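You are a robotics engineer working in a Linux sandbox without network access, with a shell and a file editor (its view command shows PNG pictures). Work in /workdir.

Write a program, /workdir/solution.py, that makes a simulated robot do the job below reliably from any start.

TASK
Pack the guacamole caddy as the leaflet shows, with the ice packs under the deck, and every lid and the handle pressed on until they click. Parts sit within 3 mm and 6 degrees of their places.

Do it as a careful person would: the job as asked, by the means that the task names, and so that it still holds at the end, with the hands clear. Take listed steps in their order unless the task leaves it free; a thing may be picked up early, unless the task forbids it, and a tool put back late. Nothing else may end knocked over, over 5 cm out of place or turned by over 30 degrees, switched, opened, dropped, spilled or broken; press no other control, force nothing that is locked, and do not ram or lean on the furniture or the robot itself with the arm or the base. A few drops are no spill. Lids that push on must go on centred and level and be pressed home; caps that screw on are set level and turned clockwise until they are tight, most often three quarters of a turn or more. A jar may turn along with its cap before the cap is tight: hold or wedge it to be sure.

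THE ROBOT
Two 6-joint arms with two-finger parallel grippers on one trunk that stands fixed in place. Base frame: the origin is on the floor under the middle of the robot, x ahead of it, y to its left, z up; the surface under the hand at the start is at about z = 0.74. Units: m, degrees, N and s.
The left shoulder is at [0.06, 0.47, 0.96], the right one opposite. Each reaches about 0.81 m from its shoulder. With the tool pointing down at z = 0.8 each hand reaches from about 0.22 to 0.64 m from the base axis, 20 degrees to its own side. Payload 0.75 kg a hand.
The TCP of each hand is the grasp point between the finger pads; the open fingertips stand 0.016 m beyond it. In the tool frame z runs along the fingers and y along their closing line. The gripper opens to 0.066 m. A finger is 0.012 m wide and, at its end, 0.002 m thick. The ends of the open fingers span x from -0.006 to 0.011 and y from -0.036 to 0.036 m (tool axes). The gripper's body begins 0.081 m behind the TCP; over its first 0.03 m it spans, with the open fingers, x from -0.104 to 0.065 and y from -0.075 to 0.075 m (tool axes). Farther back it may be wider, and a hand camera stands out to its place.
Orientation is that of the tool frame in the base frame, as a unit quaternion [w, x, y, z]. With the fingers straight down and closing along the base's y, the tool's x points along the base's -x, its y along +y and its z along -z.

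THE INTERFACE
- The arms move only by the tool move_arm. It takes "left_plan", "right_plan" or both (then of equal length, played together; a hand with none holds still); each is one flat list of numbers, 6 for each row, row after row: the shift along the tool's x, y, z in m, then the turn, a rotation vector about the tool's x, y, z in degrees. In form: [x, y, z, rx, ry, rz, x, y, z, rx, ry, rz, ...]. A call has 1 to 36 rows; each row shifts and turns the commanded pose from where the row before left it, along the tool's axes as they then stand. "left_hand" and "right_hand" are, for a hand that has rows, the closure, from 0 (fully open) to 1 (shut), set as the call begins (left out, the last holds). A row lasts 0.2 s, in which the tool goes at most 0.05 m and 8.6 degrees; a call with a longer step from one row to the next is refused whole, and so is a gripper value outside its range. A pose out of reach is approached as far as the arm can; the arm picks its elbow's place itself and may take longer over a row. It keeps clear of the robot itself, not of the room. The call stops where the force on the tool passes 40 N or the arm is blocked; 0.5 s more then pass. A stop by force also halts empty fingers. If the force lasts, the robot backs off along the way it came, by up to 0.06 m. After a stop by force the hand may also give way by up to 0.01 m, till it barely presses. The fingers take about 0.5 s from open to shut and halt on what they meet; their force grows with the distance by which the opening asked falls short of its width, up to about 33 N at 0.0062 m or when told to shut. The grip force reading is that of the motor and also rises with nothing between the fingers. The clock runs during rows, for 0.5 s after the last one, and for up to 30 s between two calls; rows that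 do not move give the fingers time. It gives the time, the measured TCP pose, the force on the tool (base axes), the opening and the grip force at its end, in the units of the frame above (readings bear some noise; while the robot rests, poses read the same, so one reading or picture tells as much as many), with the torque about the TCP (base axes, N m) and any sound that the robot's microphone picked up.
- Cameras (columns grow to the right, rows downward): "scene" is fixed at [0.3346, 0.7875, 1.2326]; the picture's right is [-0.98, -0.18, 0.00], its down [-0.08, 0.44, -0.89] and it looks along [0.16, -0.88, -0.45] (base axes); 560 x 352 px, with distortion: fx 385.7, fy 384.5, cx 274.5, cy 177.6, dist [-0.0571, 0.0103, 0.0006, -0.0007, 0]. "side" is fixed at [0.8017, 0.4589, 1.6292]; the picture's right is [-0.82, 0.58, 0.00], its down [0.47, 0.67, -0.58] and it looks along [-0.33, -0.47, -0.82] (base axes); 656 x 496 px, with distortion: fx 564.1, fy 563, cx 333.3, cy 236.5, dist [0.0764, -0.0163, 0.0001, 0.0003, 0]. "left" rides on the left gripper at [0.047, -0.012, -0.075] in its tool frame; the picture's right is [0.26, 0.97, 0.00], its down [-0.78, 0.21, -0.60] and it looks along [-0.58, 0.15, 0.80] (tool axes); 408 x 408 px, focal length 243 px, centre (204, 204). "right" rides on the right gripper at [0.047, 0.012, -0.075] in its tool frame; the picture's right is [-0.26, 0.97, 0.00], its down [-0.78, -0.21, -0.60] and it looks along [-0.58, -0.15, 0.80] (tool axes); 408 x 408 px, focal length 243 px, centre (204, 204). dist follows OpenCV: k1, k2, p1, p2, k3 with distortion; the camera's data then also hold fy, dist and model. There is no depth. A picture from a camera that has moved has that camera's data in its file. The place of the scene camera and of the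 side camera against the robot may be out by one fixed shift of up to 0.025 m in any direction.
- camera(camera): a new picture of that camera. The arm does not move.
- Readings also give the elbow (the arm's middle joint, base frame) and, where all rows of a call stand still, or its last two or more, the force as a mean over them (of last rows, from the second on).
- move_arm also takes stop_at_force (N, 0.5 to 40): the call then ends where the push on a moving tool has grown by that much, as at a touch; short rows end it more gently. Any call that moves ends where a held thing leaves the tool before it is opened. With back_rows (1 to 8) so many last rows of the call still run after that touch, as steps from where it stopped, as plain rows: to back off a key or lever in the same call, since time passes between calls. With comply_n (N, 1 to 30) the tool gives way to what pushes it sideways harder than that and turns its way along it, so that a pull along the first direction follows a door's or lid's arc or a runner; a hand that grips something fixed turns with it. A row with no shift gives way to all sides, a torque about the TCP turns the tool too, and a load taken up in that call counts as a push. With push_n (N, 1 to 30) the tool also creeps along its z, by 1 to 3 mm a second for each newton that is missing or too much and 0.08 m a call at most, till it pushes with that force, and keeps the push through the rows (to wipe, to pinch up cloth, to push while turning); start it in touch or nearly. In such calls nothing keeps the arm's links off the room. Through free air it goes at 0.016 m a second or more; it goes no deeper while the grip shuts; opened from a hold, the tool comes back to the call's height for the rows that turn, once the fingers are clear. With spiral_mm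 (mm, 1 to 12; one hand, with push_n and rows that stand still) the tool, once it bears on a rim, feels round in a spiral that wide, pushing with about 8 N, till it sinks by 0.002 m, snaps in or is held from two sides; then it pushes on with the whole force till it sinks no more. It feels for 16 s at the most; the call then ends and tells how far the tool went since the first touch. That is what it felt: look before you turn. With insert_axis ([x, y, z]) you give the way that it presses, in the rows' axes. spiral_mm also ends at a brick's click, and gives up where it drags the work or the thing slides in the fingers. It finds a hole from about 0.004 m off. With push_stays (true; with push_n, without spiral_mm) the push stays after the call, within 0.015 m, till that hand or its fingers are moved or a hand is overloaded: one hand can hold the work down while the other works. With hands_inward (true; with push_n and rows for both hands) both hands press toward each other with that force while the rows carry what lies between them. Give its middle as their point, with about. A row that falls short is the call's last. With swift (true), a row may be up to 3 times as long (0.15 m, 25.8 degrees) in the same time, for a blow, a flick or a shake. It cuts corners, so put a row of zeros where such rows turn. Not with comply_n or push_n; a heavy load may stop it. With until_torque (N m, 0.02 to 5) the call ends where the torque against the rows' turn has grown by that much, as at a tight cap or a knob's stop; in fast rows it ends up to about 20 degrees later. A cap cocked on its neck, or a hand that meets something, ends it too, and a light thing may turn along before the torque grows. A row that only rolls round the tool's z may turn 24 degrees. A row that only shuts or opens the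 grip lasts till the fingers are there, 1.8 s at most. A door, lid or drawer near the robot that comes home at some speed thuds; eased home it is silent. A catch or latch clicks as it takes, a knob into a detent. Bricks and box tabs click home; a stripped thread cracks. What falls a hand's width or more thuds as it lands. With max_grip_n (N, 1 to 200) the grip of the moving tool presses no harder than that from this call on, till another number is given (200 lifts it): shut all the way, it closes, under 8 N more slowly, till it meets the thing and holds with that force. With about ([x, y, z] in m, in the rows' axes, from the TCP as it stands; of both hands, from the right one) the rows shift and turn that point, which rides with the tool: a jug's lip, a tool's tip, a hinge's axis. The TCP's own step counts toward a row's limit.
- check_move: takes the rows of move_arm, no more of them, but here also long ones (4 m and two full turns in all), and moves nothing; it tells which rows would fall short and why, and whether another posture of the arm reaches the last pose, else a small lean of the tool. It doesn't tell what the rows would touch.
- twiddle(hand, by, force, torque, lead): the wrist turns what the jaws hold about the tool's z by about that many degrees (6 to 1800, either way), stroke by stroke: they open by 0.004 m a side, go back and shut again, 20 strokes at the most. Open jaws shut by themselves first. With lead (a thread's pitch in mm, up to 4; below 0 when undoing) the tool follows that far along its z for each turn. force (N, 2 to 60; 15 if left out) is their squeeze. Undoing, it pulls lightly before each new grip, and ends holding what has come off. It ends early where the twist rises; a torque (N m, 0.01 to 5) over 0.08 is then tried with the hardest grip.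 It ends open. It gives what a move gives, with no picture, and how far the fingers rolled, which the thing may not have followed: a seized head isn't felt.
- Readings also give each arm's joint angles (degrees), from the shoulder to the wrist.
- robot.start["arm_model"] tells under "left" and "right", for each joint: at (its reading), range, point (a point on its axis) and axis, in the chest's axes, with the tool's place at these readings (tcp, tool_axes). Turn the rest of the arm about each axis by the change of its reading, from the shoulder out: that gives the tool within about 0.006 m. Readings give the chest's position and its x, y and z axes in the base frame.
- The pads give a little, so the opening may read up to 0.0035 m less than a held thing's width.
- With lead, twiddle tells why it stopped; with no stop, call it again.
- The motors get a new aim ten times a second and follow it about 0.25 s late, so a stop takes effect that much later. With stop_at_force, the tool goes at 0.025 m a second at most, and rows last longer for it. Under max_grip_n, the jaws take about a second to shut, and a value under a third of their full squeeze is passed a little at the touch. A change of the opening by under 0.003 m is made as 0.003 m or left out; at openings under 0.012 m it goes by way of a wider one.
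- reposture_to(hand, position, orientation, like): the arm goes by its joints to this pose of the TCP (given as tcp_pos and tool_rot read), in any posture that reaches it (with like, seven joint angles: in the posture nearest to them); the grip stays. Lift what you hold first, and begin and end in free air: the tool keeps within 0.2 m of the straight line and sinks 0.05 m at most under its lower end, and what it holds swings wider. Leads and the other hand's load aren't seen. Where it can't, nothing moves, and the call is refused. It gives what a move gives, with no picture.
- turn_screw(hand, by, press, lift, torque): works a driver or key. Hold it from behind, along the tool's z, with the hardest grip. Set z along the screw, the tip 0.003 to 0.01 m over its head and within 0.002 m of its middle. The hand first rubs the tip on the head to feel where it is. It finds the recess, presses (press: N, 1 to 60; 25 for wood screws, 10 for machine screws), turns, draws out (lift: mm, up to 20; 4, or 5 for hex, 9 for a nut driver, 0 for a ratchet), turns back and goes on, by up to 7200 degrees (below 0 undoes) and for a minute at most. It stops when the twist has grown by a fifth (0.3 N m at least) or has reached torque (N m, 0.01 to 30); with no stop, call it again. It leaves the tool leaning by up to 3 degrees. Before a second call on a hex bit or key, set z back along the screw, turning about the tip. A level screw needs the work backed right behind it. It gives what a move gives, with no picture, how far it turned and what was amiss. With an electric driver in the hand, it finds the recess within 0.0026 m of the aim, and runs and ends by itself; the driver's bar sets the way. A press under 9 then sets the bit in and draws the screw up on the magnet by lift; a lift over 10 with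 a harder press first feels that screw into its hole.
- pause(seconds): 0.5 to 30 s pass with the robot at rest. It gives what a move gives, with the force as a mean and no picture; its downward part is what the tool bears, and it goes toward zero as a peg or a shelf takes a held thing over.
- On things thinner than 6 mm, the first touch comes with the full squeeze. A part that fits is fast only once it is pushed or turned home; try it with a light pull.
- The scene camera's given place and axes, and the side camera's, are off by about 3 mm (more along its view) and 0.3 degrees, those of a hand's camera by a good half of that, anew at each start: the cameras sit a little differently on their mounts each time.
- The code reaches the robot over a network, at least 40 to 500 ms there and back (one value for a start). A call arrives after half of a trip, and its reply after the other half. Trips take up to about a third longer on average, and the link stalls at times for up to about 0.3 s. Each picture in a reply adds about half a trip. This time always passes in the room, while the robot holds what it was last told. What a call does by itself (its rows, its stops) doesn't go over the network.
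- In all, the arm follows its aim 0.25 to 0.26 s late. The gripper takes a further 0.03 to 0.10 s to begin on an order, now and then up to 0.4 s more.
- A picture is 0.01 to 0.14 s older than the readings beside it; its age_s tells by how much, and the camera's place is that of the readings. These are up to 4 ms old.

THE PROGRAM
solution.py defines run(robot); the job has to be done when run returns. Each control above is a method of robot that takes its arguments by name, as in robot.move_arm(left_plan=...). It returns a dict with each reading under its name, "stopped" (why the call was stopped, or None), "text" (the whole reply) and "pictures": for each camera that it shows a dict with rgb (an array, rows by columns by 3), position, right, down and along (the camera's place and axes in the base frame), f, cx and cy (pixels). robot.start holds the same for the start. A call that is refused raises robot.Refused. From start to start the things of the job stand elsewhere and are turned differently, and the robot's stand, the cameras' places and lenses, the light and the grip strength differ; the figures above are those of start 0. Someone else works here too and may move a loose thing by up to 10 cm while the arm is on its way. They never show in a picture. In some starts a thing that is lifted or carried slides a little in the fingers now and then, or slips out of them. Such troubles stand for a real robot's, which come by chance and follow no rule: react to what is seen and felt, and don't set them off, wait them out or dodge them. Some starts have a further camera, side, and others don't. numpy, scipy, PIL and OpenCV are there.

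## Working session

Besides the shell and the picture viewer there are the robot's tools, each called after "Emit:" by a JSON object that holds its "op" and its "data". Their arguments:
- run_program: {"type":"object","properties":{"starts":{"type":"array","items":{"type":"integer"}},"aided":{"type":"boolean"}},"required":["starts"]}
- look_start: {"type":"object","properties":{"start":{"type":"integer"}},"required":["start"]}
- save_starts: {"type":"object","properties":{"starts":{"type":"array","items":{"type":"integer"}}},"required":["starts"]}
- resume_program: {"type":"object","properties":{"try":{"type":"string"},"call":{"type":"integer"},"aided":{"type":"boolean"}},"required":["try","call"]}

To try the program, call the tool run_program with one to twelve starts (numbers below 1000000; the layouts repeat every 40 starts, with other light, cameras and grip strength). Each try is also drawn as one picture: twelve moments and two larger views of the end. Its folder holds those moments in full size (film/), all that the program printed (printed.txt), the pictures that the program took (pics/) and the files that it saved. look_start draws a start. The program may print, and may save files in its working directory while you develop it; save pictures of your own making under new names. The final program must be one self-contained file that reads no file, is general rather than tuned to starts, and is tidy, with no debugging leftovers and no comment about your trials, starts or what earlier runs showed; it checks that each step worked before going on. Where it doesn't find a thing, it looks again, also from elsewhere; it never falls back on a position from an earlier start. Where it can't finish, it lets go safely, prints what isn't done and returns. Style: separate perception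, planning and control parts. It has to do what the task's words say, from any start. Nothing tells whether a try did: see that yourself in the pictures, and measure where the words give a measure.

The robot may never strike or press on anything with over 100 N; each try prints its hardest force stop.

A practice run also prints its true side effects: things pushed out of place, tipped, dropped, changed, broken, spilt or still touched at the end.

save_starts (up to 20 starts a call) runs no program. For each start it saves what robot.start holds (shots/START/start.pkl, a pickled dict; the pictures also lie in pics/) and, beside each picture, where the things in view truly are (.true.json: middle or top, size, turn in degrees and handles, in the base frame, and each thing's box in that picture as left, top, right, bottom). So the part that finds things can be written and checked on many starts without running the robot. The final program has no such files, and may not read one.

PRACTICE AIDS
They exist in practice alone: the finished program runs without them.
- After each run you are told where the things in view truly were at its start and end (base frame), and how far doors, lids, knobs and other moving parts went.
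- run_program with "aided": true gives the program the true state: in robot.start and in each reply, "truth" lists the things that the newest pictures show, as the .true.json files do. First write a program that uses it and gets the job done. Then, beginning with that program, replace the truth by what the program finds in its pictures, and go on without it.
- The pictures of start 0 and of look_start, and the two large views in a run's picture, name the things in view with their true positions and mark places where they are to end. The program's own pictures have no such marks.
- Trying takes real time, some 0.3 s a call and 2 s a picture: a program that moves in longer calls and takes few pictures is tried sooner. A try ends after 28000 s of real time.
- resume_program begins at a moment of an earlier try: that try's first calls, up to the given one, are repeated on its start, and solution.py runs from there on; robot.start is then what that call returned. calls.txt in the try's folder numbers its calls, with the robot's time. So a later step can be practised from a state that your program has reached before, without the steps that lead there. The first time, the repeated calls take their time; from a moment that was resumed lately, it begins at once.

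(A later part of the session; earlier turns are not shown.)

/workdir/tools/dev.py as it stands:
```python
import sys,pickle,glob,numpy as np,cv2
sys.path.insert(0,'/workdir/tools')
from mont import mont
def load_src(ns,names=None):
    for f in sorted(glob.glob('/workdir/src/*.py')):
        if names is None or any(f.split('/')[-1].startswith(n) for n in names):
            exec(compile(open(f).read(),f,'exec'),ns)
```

```bash
cd /workdir && cat src/c_vision.py
```

```text
# ======================================================================
# Perception: one picture
# ======================================================================

# Each colour from shade to light, as logarithms of red over green, blue over green and brightness.
PALETTE = {
    "table": ((0.37, -0.69, 4.2), (0.25, -0.43, 5.0)), "brown": ((0.39, -0.57, 3.7), (0.30, -0.38, 4.45)),
    "black": ((0.20, -0.45, 2.3), (0.25, -0.45, 3.3)), "white": ((0.17, -0.35, 4.2), (0.09, -0.20, 5.3)),
    "teal": ((-0.8, -0.28, 3.2), (-0.48, -0.19, 4.5)), "cream": ((0.26, -0.66, 3.9), (0.20, -0.45, 4.8)),
    "lime": ((-0.19, -1.35, 3.9), (-0.15, -0.70, 4.8)), "green": ((-0.42, -0.98, 3.1), (-0.29, -0.85, 4.0)),
    "avocado": ((0.06, -1.35, 3.7), (0.06, -0.70, 4.7)), "yellow": ((0.38, -1.9, 3.5), (0.31, -1.10, 4.6)),
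    "orange": ((0.90, -1.50, 3.4), (0.75, -1.00, 4.1)), "red": ((1.20, -0.65, 3.1), (0.85, -0.40, 4.5)),
    "purple": ((0.58, 0.45, 3.5), (0.26, -0.04, 4.9)),
    "blue": ((-0.25, 0.00, 4.0), (-0.40, 0.06, 5.0), (-0.07, -0.05, 5.2))}
TABLE_HUE = np.array([0.29, -0.53, 4.8])
HUE_SCATTER = np.array([0.05, 0.1, 0.3])
SHAPE_FLAW = 0.25 * MM
DRAWS = np.random.default_rng(0).normal(size=(900, 6))

Fit = namedtuple("Fit", "pose info pull count support")


def camera_pose(picture):
    u, _, v = np.linalg.svd(np.stack([picture["right"], picture["down"], picture["along"]], 1))
    return frame(picture["position"], u @ v)


def hues(image):
    return np.log(image + 6) @ np.float32([[1, 0, 1 / 3], [-1, -1, 1 / 3], [0, 1, 1 / 3]])


def colour_cast(picture):
    """The camera's tint, from the bare table in the near part of a picture."""
    near = hues(cv2.blur(picture["rgb"][:130].astype(np.float32), (3, 3))).reshape(-1, 3)
    return np.median(near[near[:, 2] > np.percentile(near[:, 2], 25)], 0) - TABLE_HUE


def classify(hue):
    """A map for each colour of the palette: how likely each pixel has it."""
    scaled = np.float32(hue / HUE_SCATTER).reshape(-1, 3).T.copy()

    def odds(shade, light):
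        offset, span = scaled - shade[:, None], light - shade
        offset -= span[:, None] * np.clip(span @ offset / (span @ span), 0, 1)
        return 1 / np.square(np.square(4 + np.square(offset).sum(0)))

    tones = [np.float32(tone / HUE_SCATTER) for tone in PALETTE.values()]
    maps = np.array([np.max(list(map(odds, tone, tone[1:])), 0) for tone in tones])
    return dict(zip(PALETTE, (maps / maps.sum(0)).reshape(-1, *hue.shape[:2])))


def sample(image, pixels, border=cv2.BORDER_CONSTANT):
    if pixels.size == 0:
        return np.zeros(pixels.shape[:-1] + image.shape[2:])
    grid = np.float32(pixels).reshape(-1, pixels.shape[-2], 2)
    return cv2.remap(image, grid, None, cv2.INTER_LINEAR, borderMode=border).reshape(pixels.shape[:-1] + image.shape[2:])


def grown(mask, pixels):
    return cv2.dilate(np.uint8(mask), cv2.getStructuringElement(cv2.MORPH_ELLIPSE, (2 * pixels + 1,) * 2)) > 0


class View:
    """A picture from a hand's camera, with the means to find known shapes in it."""

    def __init__(self, arm, picture):
        self.arm, self.q, self.opening = arm, arm.q, arm.width
        self.focal, self.centre = picture["f"], np.array([picture["cx"], picture["cy"]]) - 0.5
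        self.image = cv2.GaussianBlur(picture["rgb"].astype(np.float32), (0, 0), 0.7)
        self.chance = classify(hues(cv2.GaussianBlur(self.image, (0, 0), 0.7)) - arm.cast)
        self.pose = self.free = None
        self.refresh()

    def refresh(self):
        self.pose = self.arm.locate(self.q)[0] @ self.arm.lens
        self.free = np.float32(~grown(self.fingers(self.arm.lens, FINGER, CARRIAGE), 5))
        self.free[:2] = self.free[-2:] = self.free[:, :2] = self.free[:, -2:] = 0

    def project(self, points, camera=None):
        local = carry(inverse(self.pose if camera is None else camera), points)
        return local[..., :2] / np.maximum(local[..., 2:], 3 * MM) * self.focal + self.centre

    def ground(self, height):
        """For each pixel, the point at this height that it shows."""
        pixels = np.stack(np.indices(self.free.shape)[::-1], -1)
        rays = (pixels - self.centre) / self.focal @ self.pose[:3, :2].T + self.pose[:3, 2]
        return self.pose[:3, 3] + rays * (height - self.pose[2, 3]) / np.minimum(rays[..., 2:], -1e-3)

    def stencil(self, bodies, camera=None):
        """The pixels within the hull of any of these sets of points."""
        mask = np.zeros(self.image.shape[:2], np.uint8)
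        for points in bodies:
            corners = np.int32(np.round(np.clip(self.project(points, camera), -4000, 4000) * 8))
            cv2.fillConvexPoly(mask, cv2.convexHull(corners), 1, shift=3)
        return mask > 0

    def fingers(self, lens, *bodies):
        return self.stencil([jaw(body, self.opening, side) for body in bodies for side in SIDES], lens)

    def silhouette(self, shape, pose):
        return self.stencil([carry(pose, loft.points) for loft in shape.lofts if not loft.hollow])

    def match(self, mark, pose, reach, swing, hidden):
        """Slides a shape by up to reach and turns it by up to swing degrees, to where its colour lies.

        Gives the pose, the share of it that is in sight, and by how much the colour stands out there."""
        known = self.free * ~hidden
        evidence = (2 * self.chance[mark.lofts[0].colour] - 1) * known
        size = (mark.high - mark.low).max()
        while True:
            middle = carry(pose, (mark.low + mark.high) / 2)
            ticks = np.linspace(-0.9, 0.9, 30) * size
            eye = self.pose[:3, 3]
            across = unit(np.cross(Z, middle - eye))
            plane = middle + ticks[:, None, None] * across + ticks[:, None] * np.cross(across, Z)
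            below = plane + unit(plane - eye) * size
            inside = mark.blocks(carry(inverse(pose), eye), carry(inverse(pose), below.reshape(-1, 3))).reshape(30, 30)
            ring = grown(inside, 2) & ~inside
            if inside.sum() < 4:
                return pose, 0, 0
            points = np.r_[plane[inside], plane[ring]]
            weights = np.r_[np.full(inside.sum(), 1 / inside.sum()), np.full(ring.sum(), -0.5 / ring.sum())]
            shifts = np.linspace(-reach, reach, 9)
            shifts = (shifts[:, None, None] * X + shifts[:, None] * Y).reshape(-1, 1, 3)
            yaws = np.linspace(-swing, swing, 1 + 2 * int(np.ceil(max(swing / 15, min(swing, 3)))))
            trials = np.array([(points - pose[:3, 3]) @ turn(Z, yaw).T + pose[:3, 3] + shifts for yaw in yaws])
            pixels = self.project(trials)
            scores = sample(evidence, pixels) @ weights - 0.02 * np.linalg.norm(shifts[:, 0], axis=1) / size
            best = np.unravel_index(scores.argmax(), scores.shape)
            pose = nudged(pose, np.r_[shifts[best[1], 0], np.radians(yaws[best[0]]) * Z])
            reach, swing = reach / 3, min(swing / 2, 12)
            if reach < 1.5 * MM:
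                break
        seen, found = (sample(image, pixels[best]) for image in (known, evidence))
        inner, outer = (found[pick].sum() / max(seen[pick].sum(), 1) for pick in (weights > 0, weights < 0))
        return pose, seen[weights > 0].mean(), min(inner, -outer)

    def outline(self, shape, pose, blockers):
        """Points about four pixels apart on the edges that should show: place, pixel, outward normal, colour."""
        start, end, left, right, crease = shape.lines
        eye = carry(inverse(pose), self.pose[:3, 3])
        front_left, front_right = (((eye - start) * normal).sum(1) > 0 for normal in (left, right))
        rim = front_left != front_right
        lines = np.flatnonzero(rim | crease & front_left & front_right)
        lengths = np.linalg.norm(unit(start[lines] - eye) - unit(end[lines] - eye), axis=1) * self.focal * 1.15
        total = np.cumsum(lengths)
        marks = np.arange(2, total[-1], 4)
        on = np.searchsorted(total, marks)
        lines, back = lines[on], (total[on] - marks) / lengths[on]
        points = carry(pose, end[lines] + (start - end)[lines] * back[:, None])
        pixels = self.project(points)
        shown = sample(self.free, pixels) > 0.99
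        for other, place in [(shape, pose), *blockers]:
            into = inverse(place)
            shown[shown] = ~other.blocks(carry(into, self.pose[:3, 3]), carry(into, points[shown]))
        points, pixels, lines = points[shown], pixels[shown], lines[shown]
        along, outward = (self.project(points + 1e-4 * unit(way[lines]) @ pose[:3, :3].T) - pixels
                          for way in (end - start, left + right * rim[:, None]))
        normals = unit(along[:, ::-1] * [1, -1])
        normals *= np.where((normals * outward).sum(1) < 0, -1, 1)[:, None]
        return points, pixels, normals, np.where(rim[lines], shape.colours[lines], "")

    def edges(self, pixels, normals, colours, reach):
        """Offsets across each point of an outline, half a pixel apart, and how well each serves as its edge."""
        steps = np.arange(-reach - 2.5, reach + 2.6, 0.5)
        line = pixels[:, None] + normals[:, None] * steps[:, None]
        aside = normals[:, None, ::-1] * [1.2, -1.2]
        profile = sum(sample(self.image, line + k * aside, cv2.BORDER_REPLICATE) for k in (-1, 0, 1)) / 3
        slope, level = (profile[:, 6:-2] - profile[:, 2:-6]) / 2, (profile[:, 6:-2] + profile[:, 2:-6]) / 2
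        shading = (slope * unit(level)).sum(-1)
        strength = np.hypot(shading, 2.5 * np.linalg.norm(slope - shading[..., None] * unit(level), axis=-1))
        before, peak, after = strength[:, :-2], strength[:, 1:-1], strength[:, 2:]
        offsets = steps[5:-5] + np.clip(0.25 * (before - after) / np.minimum(before - 2 * peak + after, -1e-6), -.5, .5)
        contrast = peak / (np.linalg.norm(level[:, 1:-1], axis=-1) + 30)
        scores = contrast ** 3 / (contrast ** 2 + 0.02 ** 2) / (contrast + 0.06) * ((peak >= before) & (peak > after))
        scores *= sample(self.free, line[:, 5:-5])
        # A top face is lighter than the wall below it, and a pale part is lighter than what lies behind.
        scores[np.isin(colours, ("", "cream", "white"))[:, None] & (shading[:, 1:-1] > 0)] *= 0.3
        for colour in set(colours) & set(PALETTE) - {"cream"}:
            chance = sample(self.chance[colour], line[colours == colour])
            inner, outer = chance[:, 1:-9], chance[:, 9:-1]
            scores[colours == colour] *= (0.2 + 0.8 * inner) * (1 - 0.6 * outer)
        return offsets, scores

    def leverage(self, points, pixels, normals, origin):
        """By how many pixels points of an outline move along their normals for a step of their part."""
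        depth = (points - self.pose[:3, 3]) @ self.pose[:3, 2]
        local = np.c_[normals * self.focal, -((pixels - self.centre) * normals).sum(1)] / depth[:, None]
        pull = local @ self.pose[:3, :3].T
        return np.c_[pull, np.cross(points - origin, pull)]

    def promise(self, shape, pose, blockers):
        """What a picture from here would tell of a shape's pose, as an inverse covariance."""
        lever = self.leverage(*self.outline(shape, pose, blockers)[:3], pose[:3, 3])
        return lever.T @ lever * min(1 / 5, 40 / len(lever)) if len(lever) > 25 else np.zeros((6, 6))

    def fit(self, shape, expected, cov, start, blockers, least=3):
        """Draws a shape from start onto the picture's edges, held back by its expected pose. None if out of sight."""
        step, reach = gap(start, expected), None
        for _ in range(6):
            pose, first = nudged(expected, step), step
            points, pixels, normals, colours = self.outline(shape, pose, blockers)
            if len(points) < 12:
                return None
            lever, rim = self.leverage(points, pixels, normals, pose[:3, 3]), np.float32(colours != "")
            reach = reach or round(float(np.clip(3 * play(lever, cov), least, 24)))
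            offsets, scores = self.edges(pixels, normals, colours, reach)
            if reach > 3:
                step, reach = best_step(step, cov, lever, scores, reach), max(reach // 4, 3)
                continue
            flaws = SHAPE_FLAW * np.linalg.norm(lever[:, :3], axis=1, keepdims=True)
            step, info, pull, shares = fine_step(step, cov, lever, rim, flaws, offsets, scores)
            if np.abs(lever @ (step - first)).max() < 1.2:
                break
        support, surprise = np.average(shares, weights=0.4 + 0.6 * rim), step @ np.linalg.solve(cov, step)
        return Fit(nudged(expected, step), info, pull, len(points), support - max(surprise - 15, 0) / 100)


def play(lever, cov):
    """By how many pixels an outline may be off."""
    return np.sqrt(((lever @ cov) * lever).sum(1).mean())


def best_step(first, cov, lever, scores, reach):
    """Of many steps drawn ever more closely round the best so far, the one that brings most points onto edges."""
    draws = DRAWS @ np.linalg.cholesky(cov).T * reach / 3 / play(lever, cov)
    rows, weight = np.arange(len(lever)), min(1 / 5, 40 / len(lever))
    steps = first + draws
    for shrink in (0.35, 0.15, 0):
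        width = max(reach / 3 * (shrink + 0.08), 0.9)
        blur = np.exp(-0.5 * (np.arange(-20, 21) / 2 / width) ** 2)
        table = np.log(np.minimum(cv2.filter2D(scores, -1, blur[None], borderType=cv2.BORDER_CONSTANT), 1) + 0.06)
        columns = np.clip(np.rint(2 * (reach + (steps - first) @ lever.T)), 0, 4 * reach).astype(int)
        merit = weight * table[rows, columns].sum(1) - 0.5 * (steps * np.linalg.solve(cov, steps.T).T).sum(1)
        leaders = steps[np.argsort(-merit)[:6]]
        steps = np.resize(leaders, draws.shape) + shrink * draws
    return leaders[0]


def fine_step(first, cov, lever, rim, flaws, offsets, scores):
    """Least squares onto the nearest edges: the step, what they tell of it, and how well each point is borne out."""
    step, swell = first, 0
    for width in np.geomspace(1.5, 0.7, 6):
        miss = offsets - (lever @ (step - first))[:, None]
        shares = scores * np.exp(-0.5 * ((miss - swell * rim[:, None]) / np.hypot(width, flaws)) ** 2)
        shares /= shares.sum(1, keepdims=True) + 0.035
        trust = min(1 / 5, 40 / len(lever)) ** 0.5 / np.hypot(min(width, 1), flaws)
        rows = np.c_[lever, rim] * trust
        info, pull = (rows.T * shares.sum(1)) @ rows, rows.T @ (shares * miss * trust).sum(1)
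        # Blur lets a whole outline look a little wider or narrower: that is solved for and set aside.
        link, firmness, widening = info[:6, 6], info[6, 6] + 1 / 0.4 ** 2, pull[6]
        info, pull = info[:6, :6] - np.outer(link, link) / firmness, pull[:6] - link * widening / firmness
        change = cov @ np.linalg.solve(np.eye(6) + info @ cov, pull + info @ step) - step
        step, swell, pull = step + change, (widening - link @ change) / firmness, pull - info @ change
    return step, info, pull, shares.sum(1)


def fit_lens(views):
    """Where the camera really sits on its hand: shifts it till the open fingertips lie on what stays dark."""
    view, lens = views[0], views[0].arm.mount
    bright = np.sqrt(np.minimum(np.max([v.image.mean(-1) for v in views], 0), 110 * np.exp(view.arm.cast[2])))
    points, normals = [], []
    for side in SIDES:
        corners = jaw(FINGER, view.opening, side)
        pixels = view.project(corners, lens)
        hull = cv2.convexHull(np.float32(pixels), returnPoints=False)[:, 0]
        for a, b in zip(hull, np.roll(hull, -1)):
            tip, other = min(a, b), max(a, b)
            if tip < 4:
                shares = np.linspace(0.1, 0.9, 6) if other < 4 else np.linspace(0.02, 0.4, 14)
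                points.extend(corners[tip] + (corners[other] - corners[tip]) * shares[:, None])
                normals.extend([unit(pixels[b] - pixels[a])[::-1] * [1, -1]] * len(shares))

    def contrast(trial, width):
        across = view.project(points, trial)[:, None] + np.array(normals)[:, None] * np.linspace(-1, 1, 8)[:, None] * width
        return sample(bright, across).sum(0) @ np.repeat([-1, 1], 4)

    for size, width in ((2, 10), (2, 8), (1, 5), (1, 4), (0.5, 3), (0.25, 3), (0.25, 3)):
        trials = [frame(np.multiply(shift, size * MM)) @ lens for shift in product((-1, 0, 1), repeat=3)]
        lens = max(trials, key=lambda trial: contrast(trial, width))
    return lens


class Ground:
    """The table from above, pieced together from pictures: where the board lies, and where it is bare."""

    CELL, CORNER = 4 * MM, np.array([0.1, -1.0, TABLE])
    GRID = CORNER + CELL * np.moveaxis(np.mgrid[:260, :500, :1], 0, -1)[:, :, 0]

    def __init__(self, views, bodies):
        for view in views:
            view.refresh()
        seen, brown, table, cream = sum(
            np.array([sample(view.free * chance, view.project(self.GRID))
                      for chance in (1, view.chance["brown"], view.chance["table"], view.chance["cream"])])
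            for view in views)
        self.bare = cv2.blur(np.float32((brown + table + cream) / (seen + 0.1)), (5, 5)) > 0.5
        votes, results = np.float32((brown - table) / (seen + 0.5)), []
        for yaw in np.arange(-8, 8.1, 0.5):
            local = (self.GRID[:131, :251] - self.GRID[65, 125]) @ turn(Z, yaw)
            inside = np.float32((np.abs(local) < SHAPES["board"].high).all(-1))
            _, score, _, (column, row) = cv2.minMaxLoc(cv2.matchTemplate(votes, inside, cv2.TM_CCORR))
            results.append((score, *self.GRID[row + 65, column + 125], yaw))
        self.board = flat(*max(results)[1:])
        cov = np.diag(spread(8, 0.1, 0.02, 1) ** 2)
        fits = [fit for view in views if (fit := view.fit(SHAPES["board"], self.board, cov, self.board, bodies))]
        info = sum(fit.info * fit.support ** 4 for fit in fits) + np.linalg.inv(cov)
        pull = sum(fit.info @ gap(fit.pose, self.board) * fit.support ** 4 for fit in fits)
        self.board = nudged(self.board, np.linalg.solve(info, pull + np.zeros(6)))

    def beyond(self, points):
        """How far points lie outside the board's edges, along its two axes."""
        return np.abs(carry(inverse(self.board), points)[..., :2]) - SHAPES["board"].high[:2]

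    def cells(self, points):
        return (points - self.CORNER)[..., 1::-1] / self.CELL

    def clearance(self, bodies):
        """A map of how far each place on the table is from the board, from these bodies and from all that isn't bare."""
        free = np.uint8(grown(self.bare, 4) & (self.beyond(self.GRID).max(-1) > 0))
        for shape, pose in bodies:
            cv2.fillConvexPoly(free, cv2.convexHull(np.int32(np.round(self.cells(carry(pose, shape.points))))), 0)
        return cv2.distanceTransform(free, cv2.DIST_L2, 5) * self.CELL
```

```bash
cd /workdir && cat src/z_dev.py; cat tools/lg.sh; cat tools/dbg.py; ls runs tools exp
```

```text
# ---------------- dev hooks ----------------
import sys,os,pickle,time,traceback,types,json
np.set_printoptions(linewidth=200,suppress=True,precision=1)
DEV=json.loads('@@DEV@@')
KINDS={'ice':'ice','deck':'deck','guacamole':'tub','cup lid':'lid','cover':'cover','shaker':'shaker','handle':'handle','caddy':'base','red':'red','purple':'purple','cilantro':'green','yellow':'yellow'}
class Log:
    f=None; n=0; t=0; truth={}; pics=0; last=None
def log(*a):
    Log.f.write(' '.join(('%.1f'%x if isinstance(x,(float,np.floating)) else str(x)) for x in a)+'\n'); Log.f.flush()
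def mmdeg(s): return np.r_[s[:3]*1000,np.degrees(s[3:])]
class Spy:
    def __init__(s,r): s.r=r; s.start=r.start; s.Refused=r.Refused
    def __getattr__(s,n):
        def call(**k):
            rep=getattr(s.r,n)(**k); Log.n+=1; Log.t=rep.get('t',Log.t); Log.last=rep
            extra=[l for l in rep['text'].split('\n') if any(w in l.lower() for w in('short','reach','slid','left the'))]
            extra+=[rep['heard']] if 'heard' in rep else []
            if rep['stopped'] or extra: log('   !call',Log.n,n,rep['stopped'],extra)
            return rep
        return call
def overlay(view,bodies,scale=2,gamma=.8):
    im=(255*(np.clip(view.image[...,::-1],0,255)/255.)**gamma).astype(np.uint8)
    e=(view.free>0)&grown(view.free==0,1); im[e]=(0,0,255)
    im=cv2.resize(im,None,fx=scale,fy=scale,interpolation=cv2.INTER_CUBIC)
    for k,(sh,po) in enumerate(bodies):
        if sample(view.free,view.project(carry(po,sh.hull))).mean()<.03: continue
        P,uv,n,c=view.outline(sh,po,bodies[:k]+bodies[k+1:])
        for (u,v),ci in zip(uv,c): cv2.circle(im,(int(((u+.5)*scale-.5)*16),int(((v+.5)*scale-.5)*16)),12,(255,0,255) if ci else (0,255,255),-1,cv2.LINE_AA,4)
    return np.ascontiguousarray(im[::-1,::-1])
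class Pk(pickle.Pickler):
    def persistent_id(s,o):
        if isinstance(o,Spy): return ('robot',0)
        if isinstance(o,View): return ('view',(o.arm.side if hasattr(o,'arm') else o.side,o.focal,tuple(o.centre)))
        if isinstance(o,Shape):
            for k,v in SHAPES.items():
                if v is o: return ('shape',k)
            for k,v in MARKS.items():
                if v is o: return ('mark',k)
        if isinstance(o,type) and globals().get(o.__name__) is o and o.__name__ in OWN: return ('class',o.__name__)
def stub(k):
    v=View.__new__(View); v.side,v.focal,v.centre=k[0],k[1],np.array(k[2]); v.image=np.zeros((408,408,1),np.uint8); return v
def mend(sc):
    if not hasattr(sc,'views'): sc.views={a:stub((a.side,243.,(203.5,203.5))) for a in sc.arms}
    for a,v in sc.views.items(): v.arm,v.q=a,a.q
    for p in sc.parts:
        if 'found' not in p.__dict__: p.found=p.local is not None
        p.size=p.shape.high[1]
    sc.arms[0].peer,sc.arms[1].peer=sc.arms[::-1]
class Un(pickle.Unpickler):
    def persistent_load(s,p): return {'robot':lambda k:s.robot,'none':lambda k:None,'view':stub,'shape':SHAPES.get,'mark':MARKS.get,'class':globals().get}[p[0]](p[1])
OWN=['Packer','Hands','Planner','Scene','Part','Arm','Linkage','Friction','Ground','Seat','Grip','Grasp']
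def dump(o,name):
    with open(name,'wb') as f: Pk(f).dump(o)
def undump(name,robot):
    with open(name,'rb') as f:
        u=Un(f); u.robot=robot; o=u.load(); mend(o['scene'] if isinstance(o,dict) else o.scene); return o
def show(x):
    if isinstance(x,Part): return x.kind
    if isinstance(x,Arm): return x.side
    if isinstance(x,Grasp): return '%s%s/h%.0f/p%.0f/c%.1f'%(x.arm.side,x.grip.at,x.grip.heading,np.degrees(np.arccos(-x.hold[2,2])),x.cost)
    if isinstance(x,Seat): return 'seat%s'%(place_of(x)[:3,3]*1000)
    if isinstance(x,np.ndarray) and x.shape==(4,4): return '%s/az%.0f/p%.0f'%(x[:3,3]*1000,np.degrees(np.arctan2(-x[0,1],x[1,1])),np.degrees(np.arccos(np.clip(abs(x[2,2]),0,1))))
    if isinstance(x,(float,np.floating)): return '%.4g'%x
    if isinstance(x,(int,bool,np.bool_,str)): return str(x)
    return ''
def trace(cls,name,ind,ret=False):
    f=getattr(cls,name)
    def g(self,*a,**k):
        log(' '*ind+'#%d t%.0f %s'%(Log.n,Log.t,name),*map(show,a))
        try: r=f(self,*a,**k)
        except Trouble as e:
            if not getattr(e,'told',0): e.told=1; log('#%d TROUBLE'%Log.n,e)
            raise
        if ret: log(' '*ind+'-> %s'%name,show(r))
        return r
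    setattr(cls,name,g)
def hook():
    for n in('take','insert','set_down','draw','verify','visit'): trace(Hands,n,0)
    for n in('release','travel','align'): trace(Hands,n,1)
    trace(Hands,'snap',1,True); trace(Planner,'lookout',2,True)
    for n in('fill','fetch_base','seek','put_aside'): trace(Packer,n,0)
    sink0=Hands.sink; watch0=Hands.watch
    def sink(self,goal,mouth):
        m=misfit(self.load,goal); sink0(self,goal,mouth); log(' #%d SINK'%Log.n,self.load.kind,'from',m*1000,'to',misfit(self.load,goal)*1000,'left',above(self.load,goal)*1000)
    def watch(self,carrier):
        d=lambda:'%.2f'%(self.load.doubt(self.scene.between(self.load,carrier))*1000)
        b=d(); watch0(self,carrier); log('   doubt',b,d())
    Hands.sink=sink; Hands.watch=watch
    lev0=Scene.level
    def level(self,p,c,h):
        s=next(s for s in leaflet(self) if s.kind==p.kind and s.carrier is c and distance(place_of(s),p.world())<.02); rel=inverse(place_of(s))@p.world()
        log('SEATED',p.kind,rel[:3,3]*1000,'tilt',tilt_of(rel),'yaw',wrap(yaw_of(rel),p.period or 1)); lev0(self,p,c,h)
    Scene.level=level
    def moved(name):
        f=getattr(Arm,name)
        def g(self,*a,**k):
            b=self.world(); f(self,*a,**k); w=self.world()
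            goal=a[0] if name=='trim' else a[0][-1] if name=='follow' else b
            if name=='trim': e=gap(w@frame(a[1]),goal@frame(a[1]))
            else: e=gap(w,goal)
            log('    #%d %s'%(Log.n,name),show(a[0]) if name in('jaws','press') else '','moved',(w-b)[:3,3]*1000,'err',mmdeg(e),'F',self.force,'w',self.width*1000)
        setattr(Arm,name,g)
    for n in('trim','follow','press','jaws','stir'): moved(n)
    send0=Arm.send
    def send(self,aims):
        q0=self.q; r=send0(self,aims)
        with open('moves.pkl','ab') as f: pickle.dump(dict(n=Log.n,side=self.side,q0=q0,aims=np.array(aims),q=self.q,w=self.width,F=self.force,stopped=self.stopped,target=getattr(Log,'target',None),state=self.friction.state.copy(),held=getattr(Log,'held',None)),f)
        return r
    Arm.send=send
    drive0=Arm.drive
    def drive(self,track,*a,**k):
        Log.target=track[-1]; drive0(self,track,*a,**k); Log.target=None
    Arm.drive=drive
    att0=Scene.attach
    def attach(self,part,parent):
        att0(self,part,parent); Log.held=next((p.kind for p in self.parts if p.parent in self.arms),None)
    Scene.attach=attach
    rec0=Scene.recover
    def recover(self,view,part):
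        fits.clear(); b=part.world(); rec0(self,view,part); log('     recover',part.kind,*fits,part.seen_in is view,mmdeg(gap(part.world(),b)))
    Scene.recover=recover
    pic0=Arm.picture
    def picture(self):
        p=pic0(self); Log.pics+=1; Log.pic=p
        if Log.pics<=8: Log.sv=getattr(Log,'sv',[])+[dict(side=self.side,pic=p,width=self.width)]
        return p
    Arm.picture=picture
    acc0=Scene.accept; meas0=Scene.measure; fits=[]
    def measure(self,view,part,start=None):
        r=meas0(self,view,part,start)
        if r: fits.append('%s:%d/%.2f'%(part.kind[:3],r.count,r.support))
        return r
    Scene.measure=measure
    study0=Scene.study
    def study(self,view,least=.7):
        if not hasattr(self,'live'): return study0(self,view,least)
        fits.clear(); dump(dict(scene=self,arm=view.arm,pic=Log.pic,truth=Log.last.get('truth')),'look%03d.pkl'%Log.n)
        held=[p for p in self.parts if p.parent in self.arms]; before=[p.local for p in held]
        study0(self,view,least)
        log('   #%d look'%Log.n,view.arm.side,*fits,*['inhand%s'%mmdeg(gap(p.local,b)) for p,b in zip(held,before)])
        T=Log.last.get('truth')
        if T:
            E={}
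            for p in self.parts:
                if p.found and p.seen_in is view:
                    c=carry(p.world(),Z*p.shape.high[2]/2); ts=[t for t in T if next((v for n,v in KINDS.items() if n in t['name']),0)==p.kind]
                    if ts:
                        t=min(ts,key=lambda t:np.linalg.norm(c-t['centre'])); E[p]='%s%s'%(p.kind[:3],np.round((c-t['centre'])*1000).astype(int))+('t%.0f/%d'%(tilt_of(p.world()),t['tilt']) if t['tilt'] or tilt_of(p.world())>1 else '')
            log('      err',*E.values())
        cv2.imwrite('look%03d.jpg'%Log.n,overlay(view,self.bodies()))
    Scene.study=study
    open0=Scene.open_with
    def open_with(self,views):
        pickle.dump(dict(start=self.arms[0].robot.start,pics=Log.sv),open('survey.pkl','wb')); open0(self,views); self.live=1
        log('survey missing',[p.kind for p in self.parts if not p.found])
        cv2.imwrite('survey.jpg',np.vstack([np.hstack([(v.refresh(),overlay(v,self.bodies(),1))[1] for v in views[i:i+4]]) for i in(0,4)]))
    Scene.open_with=open_with
    step0=Packer.step
    def step(self):
        dump(self,'ckpt%03d.pkl'%Log.n); log('== call',Log.n,'t',Log.t,'packed',len(self.packed),'cpu',time.process_time())
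        if len(self.packed)>=DEV.get('until',99): raise SystemExit
        if self.failures>=DEV.get('fails',99): raise SystemExit
        step0(self)
    Packer.step=step
run_plain=run
def run(robot):
    Log.f=open('log.txt','w'); hook(); spy=Spy(robot); t0=time.time()
    try:
        if robot.start.get('t',0)>0:
            Log.n=int(DEV['ckpt'].split('ckpt')[-1][:3]); P=undump(DEV['ckpt'],spy); P.seats=leaflet(P.scene)
            P.failures=0
            if 'exp' in DEV: exec(open('/workdir/exp/%s.py'%DEV['exp']).read(),dict(globals(),P=P,robot=spy))
            else: P.work(); P.finish()
        else: run_plain(spy)
    except SystemExit: pass
    except Exception:
        tb=traceback.format_exc(); log(tb); print(tb[-400:])
    print('calls',Log.n,'pics',Log.pics,'t',Log.t,'real %.0f cpu %.0f'%(time.time()-t0,time.process_time()))
#!/bin/bash
# usage: lg.sh run from to  (compact log)
awk -v a=$2 -v b=$3 '{ if (match($0,/#[0-9]+/)) n=substr($0,RSTART+1,RLENGTH-1)+0; if (n>=a && n<=b) print }' /workdir/runs/$1/log.txt | grep -v "^  File\|^    [a-z~]\|^     *[~^]" | sed -E 's/ +/ /g; s/\[ /[/g; s/ \]/]/g; s/-?0\.([] ])/0\1/g' | cut -c1-${4:-200}
from dev import *
import time
load_src(globals(),['a_','b_','c_','d_','e_','f_','g_','h_'])
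np.set_printoptions(linewidth=200,suppress=True,precision=2)
KIND={'ice':'ice','deck':'deck','guacamole':'tub','cup lid':'lid','cover':'cover','shaker':'shaker','handle':'handle','caddy':'base','red':'red','purple':'purple','cilantro':'green','yellow':'yellow','board':'board'}
def kind_of(t): return next((v for n,v in KIND.items() if n in t['name']),None)
def overlay(view,bodies,scale=2,gamma=.8,crop=None):
    im=(255*(np.clip(view.image[...,::-1],0,255)/255.)**gamma).astype(np.uint8)
    e=(view.free>0)&grown(view.free==0,1); im[e]=(0,0,255)
    x0,y0,x1,y1=crop or (0,0,408,408)
    im=cv2.resize(im[y0:y1,x0:x1],None,fx=scale,fy=scale,interpolation=cv2.INTER_CUBIC)
    for k,(sh,po) in enumerate(bodies):
        P,uv,n,c=view.outline(sh,po,bodies[:k]+bodies[k+1:])
        for (u,v),ci in zip(uv,c):
            cv2.circle(im,(int(((u-x0+.5)*scale-.5)*16),int(((v-y0+.5)*scale-.5)*16)),12,(255,0,255) if ci else (0,255,255),-1,cv2.LINE_AA,4)
    return np.ascontiguousarray(im[::-1,::-1])
class Fake:
    def __init__(s,start): s.start=start
import json
_ns=globals()
_src=open('/workdir/src/z_dev.py').read()
exec(_src[_src.index('KINDS='):_src.index('def overlay')]+_src[_src.index('class Pk('):_src.index('def trace')],_ns)
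def look(f):
    d=undump('/workdir/runs/'+f,None); return d['scene'],View(d['arm'],d['pic']),d
def rect(v,pose,z,x0,x1,y0,y1,k=12,tick=5,gamma=.7,axes=(0,1)):
    xs=np.arange(x0,x1,1/k); ys=np.arange(y1,y0,-1/k); g=np.full((len(ys),len(xs),3),float(z)); g[...,axes[0]]=xs; g[...,axes[1]]=ys[:,None]
    im=sample(v.raw,v.project(carry(pose,g*MM)))[...,::-1]; im=np.clip(im/np.percentile(im,99),0,1)**gamma*255; im=np.ascontiguousarray(im.astype(np.uint8))
    for x in range(int(np.ceil(x0/tick))*tick,x1,tick):
        u=int((x-x0)*k); im[::6,u]=(0,0,255); cv2.putText(im,str(x),(u+1,10),0,.35,(0,255,255),1)
    for y in range(int(np.ceil(y0/tick))*tick,y1,tick):
        u=min(int((y1-y)*k),len(ys)-1); im[u,::6]=(0,0,255); cv2.putText(im,str(y),(1,u-2),0,.35,(0,255,255),1)
    return im
_look=look
def look(f,study=True):
    sc,v,d=_look(f); v.raw=d['pic']['rgb'].astype(np.float32)
    if study: sc.study(v)
    return sc,v,d
exp:
probe.py
servo1.py
servo2.py
servo_base.py
stir.py
survey.py

runs:
002_start1
004_start0
005_start0
006_start0
007_start0
008_start0
008_start1
009_start0
009_start2
010_start0
010_start11
010_start14
010_start18
010_start2
010_start21
010_start28
010_start3
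010_start33
010_start5
010_start7
010_start9
011_start0
012_start0
013_start0
014_start0
014_start18
015_start0
016_start0
017_start0
018_start0
019_start0
020_start1
020_start2
020_start3
020_start4
020_start5
020_start6
020_start7
020_start8
021_start4
022_start4

tools:
cal0.py
dbg.py
dev.py
explore_base.py
fit0.py
geo.py
ins.py
lg.sh
mont.py
mv.py
stats.py
stats2.py
stats3.py
sup.py
sv.py
t_fit.py
t_fric.py
t_lens.py
t_look.py
t_mask.py
t_moves.py
t_one.py
t_plan.py
t_shape.py
t_sup.py
t_survey.py
t_trim.py
t_zoom.py
truth.py
x.py
```

```bash
cd /workdir && cat src/a_geometry.py | sed -n 1,125p; grep -n "def \|^class " src/a_geometry.py | sed -n 18,60p; cat tools/ins.py
```

```text
from collections import namedtuple
from contextlib import suppress
from copy import copy
from itertools import product

import cv2
import numpy as np
from scipy.spatial.transform import Rotation

MM = 0.001
X, Y, Z = np.eye(3)

# ======================================================================
# Geometry
# ======================================================================


def spin(vector):
    return cv2.Rodrigues(np.array(vector, float))[0]


def turn(axis, degrees):
    return spin(np.asarray(axis, float) * np.radians(degrees))


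def rotvec(rot):
    return Rotation.from_matrix(rot).as_rotvec()


def frame(pos=(0, 0, 0), rot=None):
    pose = np.eye(4)
    pose[:3, 3] = pos
    if rot is not None:
        pose[:3, :3] = rot
    return pose


def flat(x, y, z, yaw=0.0):
    return frame((x, y, z), turn(Z, yaw))


def inverse(pose):
    return frame(-pose[:3, :3].T @ pose[:3, 3], pose[:3, :3].T)


def carry(pose, points):
    return np.asarray(points, float) @ pose[:3, :3].T + pose[:3, 3]


def nudged(pose, step):
    """The pose shifted by step[:3] and turned about its own origin by step[3:], in outer axes."""
    return frame(pose[:3, 3] + step[:3], spin(step[3:]) @ pose[:3, :3])


def raised(pose, height):
    return frame(pose[:3, 3] + height * Z, pose[:3, :3])


def gap(pose, origin):
    """The step that nudges origin to pose."""
    return np.r_[pose[:3, 3] - origin[:3, 3], rotvec(pose[:3, :3] @ origin[:3, :3].T)]


def distance(pose, other):
    return np.linalg.norm(pose[:3, 3] - other[:3, 3])


def transport(offset):
    """Turns a small step of a body, given at its origin, into the step at this offset from it."""
    matrix = np.eye(6)
    matrix[:3, 3:] = np.cross(np.eye(3), offset).T
    return matrix


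def pointing(pos, azimuth=0.0, pitch=0.0, lean=0.0):
    """A tool pose: fingers down, tipped forward by pitch and sideways by lean, the camera facing the azimuth."""
    return frame(pos, turn(Z, azimuth) @ turn(Y, 180 - pitch) @ turn(X, lean))


def yaw_of(pose):
    return np.degrees(np.arctan2(pose[1, 0] - pose[0, 1], pose[0, 0] + pose[1, 1]))


def tilt_of(pose):
    return np.degrees(np.arccos(np.clip(pose[2, 2], -1, 1)))


def wrap(degrees, period=360.0):
    return (degrees + period / 2) % period - period / 2


def spread(shift, lift, tilt, yaw):
    """Standard deviations of a step, from millimetres and degrees."""
    return np.r_[shift * MM, shift * MM, lift * MM, np.radians([tilt, tilt, yaw])]


def unit(vector):
    return vector / np.maximum(np.linalg.norm(vector, axis=-1, keepdims=True), 1e-12)


class Loft:
    """A body of rounded rectangles stacked along z; a ring is (z, half x, half y, corner radius) in mm.

    A hollow loft is cut out of the solid ones. Rings named in creases show as a line from both sides,
    those named in unseen are never used as edges."""

    def __init__(self, rings, colour, at=(0, 0, 0), rot=None, hollow=False, creases=(), unseen=(), plain=False):
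        self.rings = np.array([r if len(r) == 4 else (r[0], r[1], r[1], r[1]) for r in rings], float) * MM
        self.pose = frame(np.array(at) * MM, rot)
        self.colour, self.hollow, self.plain = colour, hollow, plain
        z, a, b, r = (self.rings[:, i, None] for i in range(4))
        steps = 12 if r.max() > 12 * MM else 5
        angle = np.concatenate([np.linspace(0, 90, steps + 1) + 90 * k for k in range(4)])
        sign_x = np.repeat([1, -1, -1, 1], steps + 1)
        sign_y = np.repeat([1, 1, -1, -1], steps + 1)
        cos, sin = np.cos(np.radians(angle)), np.sin(np.radians(angle))
        grid = np.stack([sign_x * (a - r) + r * cos, sign_y * (b - r) + r * sin, z + 0 * cos], -1)
        middle = np.radians((angle + np.r_[angle[1:], 360]) / 2)
        along = np.stack([-np.sin(middle), np.cos(middle), 0 * middle], -1)
        ahead = np.roll(grid, -1, 1)
        normals = unit(np.cross(along, np.diff(grid + ahead, axis=0))) * (-1 if hollow else 1)
        cap = np.broadcast_to(Z, along.shape)[None]
        normals = np.concatenate([-cap, normals, cap])
        crease = np.isin(np.arange(len(grid)), np.array(creases, int) % len(grid))
        shown = ~np.isin(np.arange(len(grid)), np.array(unseen, int) % len(grid))
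97:def unit(vector):
101:class Loft:
107:    def __init__(self, rings, colour, at=(0, 0, 0), rot=None, hollow=False, creases=(), unseen=(), plain=False):
137:    def distance(self, points):
151:class Shape:
154:    def __init__(self, *lofts):
165:    def distance(self, points):
172:    def room(self, points):
180:    def blocks(self, eye, points):
import sys,re
# usage: ins.py run kind [max]: per insert, in-hand fits and errors
L=open('/workdir/runs/%s/log.txt'%sys.argv[1]).read().split('\n'); k=sys.argv[2][:3]; mx=int(sys.argv[3]) if len(sys.argv)>3 else 8
on=False;n=0
sq=lambda s:re.sub(r'\s+',' ',s).replace('[ ','[').replace(' ]',']')
for i,l in enumerate(L):
    if ' take ' in l: on=' take '+sys.argv[2] in l; n=0; on and print('\n'+sq(l),end=' ')
    if not on: continue
    if 'inhand' in l and n<mx:
        n+=1; f=re.search(k+r':\d+/([\d.]+)',l); e=re.search(k+r'\[(.*?)\](t\d+/\d+)?',L[i+1]); b=re.search(r'bas\[(.*?)\]',L[i+1])
        d=''
        if e:
            v=[int(x) for x in e.group(1).split()]; w=[int(x) for x in b.group(1).split()] if b else None
            d=(','.join(str(x-y) for x,y in zip(v,w)) if w else 'z%d'%v[2])+(e.group(2) or '')
        print(l.split()[0]+l.split()[2][0].upper(),f and f.group(1),d,end=' | ')
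    if 'SINK' in l and n<mx: print('SINK',*l.split()[4::2],end=' | ')
    if 'TROUBLE' in l: print(sq(l)[:50],end=' ')
print()
```

```bash
cd /workdir && for s in 1 2 3 4 5 6 7 8; do echo "--- $s"; grep -E "TROUBLE|!call" runs/020_start$s/log.txt | grep -v "\['snap'\]" | cut -c1-150 | head -14; done
```

```text
--- 1
#216 TROUBLE the ice sticks 6 mm above its place
#314 TROUBLE the ice sticks 6 mm above its place
#408 TROUBLE the ice sticks 5 mm above its place
#962 TROUBLE the lid sits 1.8 mm aside, -3.1 mm high and 4 degrees askew
#965 TROUBLE the lid is not where it was
   !call 1062 move_arm stopped in row 4 (right hand): the force on the tool passed its limit at 48 N (the readings are from after the stop); the comma
#1063 TROUBLE the right hand was stopped: stopped in row 4 (right hand): the force on the tool passed its limit at 48 N (the readings are from after t
   !call 1119 move_arm stopped in row 4 (right hand): the force on the tool passed its limit at 41 N (the readings are from after the stop); the comma
#1120 TROUBLE the right hand was stopped: stopped in row 4 (right hand): the force on the tool passed its limit at 41 N (the readings are from after t
--- 2
#192 TROUBLE the ice sticks 5 mm above its place
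#651 TROUBLE the lid sits 2.9 mm aside, 0.1 mm high and 2 degrees askew
   !call 831 move_arm None ["left hand out of reach, approached as far as the arm can: row 16 (row 16: the arm can't take that pose from this posture;
   !call 847 move_arm None ['left hand out of reach, approached as far as the arm can: row 10 (row 10: joint 4 at its end (1 is at the shoulder); shor
   !call 857 move_arm None ['left hand out of reach, approached as far as the arm can: row 10 (row 10: joint 4 at its end (1 is at the shoulder); shor
   !call 880 move_arm None ['left hand out of reach, approached as far as the arm can: row 21 (row 21: joint 4, 6 at its end (1 is at the shoulder); s
--- 3
#528 TROUBLE the lid sits 3.0 mm aside, 0.7 mm high and 1 degrees askew
--- 4
#175 TROUBLE the ice sticks 6 mm above its place
   !call 362 move_arm stopped in row 5 (right hand): the held thing left the tool; the commanded pose is now the measured one ['stopped in row 5 (righ
#363 TROUBLE the deck left the fingers
#415 TROUBLE the deck is nowhere to be seen
#465 TROUBLE the deck is nowhere to be seen
#515 TROUBLE the deck is nowhere to be seen
--- 5
   !call 101 move_arm stopped in row 9 (left hand): the held thing left the tool; the commanded pose is now the measured one ['stopped in row 9 (left 
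#102 TROUBLE the ice left the fingers
   !call 625 move_arm stopped in row 5 (right hand): the held thing left the tool; the commanded pose is now the measured one ['stopped in row 5 (righ
#626 TROUBLE the handle left the fingers
#667 TROUBLE the handle is nowhere to be seen
#707 TROUBLE the handle is nowhere to be seen
#747 TROUBLE the handle is nowhere to be seen
--- 6
--- 7
#163 TROUBLE the ice is not where it was
--- 8
#62 TROUBLE the ice is nowhere to be seen
#104 TROUBLE the base is not where it was
#113 TROUBLE the base is not where it was
#122 TROUBLE the base is not where it was
```

```bash
cd /workdir && tools/lg.sh 020_start4 345 364 130 | grep -v "err [a-z]\|doubt" | tail -22; echo; tools/lg.sh 020_start5 97 103 130| grep -v "err [a-z]\|doubt"; echo;  tools/lg.sh 020_start5 620 627 130| grep -v "err [a-z]\|doubt"; tail -n 3 runs/020_start[2367]/printed.txt | cut -c1-100
```

```text
 #351 t633 travel left [368.6 15.3 983.4]/az-30/p40
 #352 follow moved [2.8 2.9 3.] err [1.7 0.6 -1.9 0.1 0.1 0.3] F [1.7 -2.9 0] w 65.7
 #353 look left bas:197/0.79 dec:345/0.94 ice:21/0.96 gre:13/0.79 lid:32/0.79 lid:36/0.84 lid:19/0.70 inhand[0 0 0 0 0 0]
 #354 trim moved [0.8 -1. 1.6] err [0.8 0 1.5 -0.1 -0.1 0] F [0.2 -0.2 -1.] w 24.8
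 #355 trim moved [-1.2 -0.7 -4.4] err [-0.5 -0.8 -2.8 -0.4 0.3 -0.1] F [-4.8 -3.2 -1.7] w 24.8
 #356 trim moved [0.6 0.1 0.8] err [0.3 -0.6 -2.1 -0.2 0 -0.1] F [2.9 1.3 -3.1] w 24.8
 #357 trim moved [0.3 1.8 3.3] err [0.6 1.3 1.3 0.3 -0.1 0.1] F [4.3 3.5 -2.1] w 24.8
 #358 look right dec:338/0.93 inhand[0 0 0 0 0 0]
 #359 trim moved [-0.6 -2.4 -1.] err [0.1 -0.4 0.1 0 0 0.1] F [-3.5 -1.8 -2.4] w 24.8
 #360 look right dec:337/0.94 inhand[0 0 0 0 0 0]
 #360 t644 lookout left deck base
 -> lookout [369.9 16.5 982.3]/az-30/p40
 #361 look left bas:196/0.82 dec:345/0.93 ice:21/0.96 gre:14/0.83 lid:32/0.81 lid:36/0.84 lid:20/0.74 inhand[0 0 0 0 0 0]
 !call 362 move_arm stopped in row 5 (right hand): the held thing left the tool; the commanded pose is now the measured one ['stop
 #362 trim moved [-0.2 -1.7 -6.5] err [0.2 -1.6 -0.5 0 -0.1 -0.1] F [-1.7 -0.5 -0.6] w 0.0
#363 TROUBLE the deck left the fingers
== call 363 t 648.9 packed 2 cpu 80.6
#363 t649 fill seat[515.4 -71. 796.1]
#363 t649 seek deck
#363 t649 visit right deck 
 #363 t649 travel left [280 380 1020]/az-0/p0
 #364 follow moved [-87.6 363.7 36.2] err [2.9 0.6 -0.8 0.9 0 -0.2] F [1.9 -1.3 0.4] w 65.7

 #97 follow moved [-2.3 -2.6 -42.8] err [-1.4 -1.2 -0.7 -0.1 0.1 -0.2] F [0.1 0.1 0.5] w 66.1
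 #98 look left bas:44/0.77 dec:214/0.90 ice:66/0.95 ice:148/0.96
 #99 follow moved [0.2 0.6 -17.6] err [-0.4 -0.4 0.1 0.2 0 -0.2] F [-1.1 0.3 0.3] w 66.1
 #100 jaws 0 moved [1. -0.4 0.3] err [1. -0.4 0.3 -0.2 -0.2 -0.2] F [-1. 0.6 2.5] w 54.2
 !call 101 move_arm stopped in row 9 (left hand): the held thing left the tool; the commanded pose is now the measured one ['stopp
 #101 follow moved [0.4 -0.1 46.2] err [0.4 -0.1 1.2 -0.4 -0.2 0.1] F [-0.5 -0.3 -2.1] w 0.0
#102 TROUBLE the ice left the fingers
== call 102 t 264.6 packed 0 cpu 48.0
#102 t265 fill seat[541.1 -155.3 756.]
#102 t265 seek ice
#102 t265 take ice left(0, 0)/h90/p0/c2.2
 #103 jaws 0.066 moved [-0.2 0.2 -0.2] err [-0.2 0.2 -0.2 0.1 -0.1 -0.2] F [0.4 -0.1 -0.4] w 66.1
 #103 t272 travel left [496.3 212.4 836.2]/az-48/p0

 #620 look right han:163/0.89
 #621 follow moved [-1.1 0.6 -30.2] err [-0.4 0 0.1 0.1 -0.1 0.3] F [-1. -1.1 0.2] w 43.7
 #622 jaws 0 moved [-0.1 0.2 -0.2] err [-0.1 0.2 -0.2 0 0 0] F [-0.2 -1. 0] w 20.6
 #623 follow moved [0 0.2 43.2] err [0 0.2 -1.8 0.2 0 -0.3] F [0.6 0.1 -1.6] w 20.6
 #624 look right han:113/0.83 inhand[1.1 -1.5 0.1 0.2 0.1 0]
#624 t1231 insert seat[516.5 -81.1 780.4]
 #624 t1231 travel right [513.4 -79. 982.7]/az108/p20
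 !call 625 move_arm stopped in row 5 (right hand): the held thing left the tool; the commanded pose is now the measured one ['stop
 #625 follow moved [1. -0.1 60.5] err [82.2 -376.7 15.7 -0.3 -0.2 -107.2] F [4.6 0.8 2.1] w 0.0
#626 TROUBLE the handle left the fingers
== call 626 t 1234.7 packed 14 cpu 118.9
#626 t1235 fill seat[516.5 -81.1 780.4]
#626 t1235 seek handle
#626 t1235 visit right handle 
 #627 follow moved [0.8 -1.3 29.1] err [0.8 -1.3 9.1 -0.2 -1.5 0] F [4.8 0.3 2.3] w 0.0
==> runs/020_start2/printed.txt <==
Trying again: the lid sits 2.9 mm aside, 0.1 mm high and 2 degrees askew
The caddy is packed.
calls 885 pics 216 t 1501.3 real 2314 cpu 154

==> runs/020_start3/printed.txt <==
Trying again: the lid sits 3.0 mm aside, 0.7 mm high and 1 degrees askew
The caddy is packed.
calls 640 pics 162 t 1143.8 real 1755 cpu 121

==> runs/020_start6/printed.txt <==
The caddy is packed.
calls 602 pics 154 t 1268.2 real 1810 cpu 110

==> runs/020_start7/printed.txt <==
Trying again: the ice is not where it was
The caddy is packed.
calls 744 pics 182 t 1285.0 real 2014 cpu 135
```

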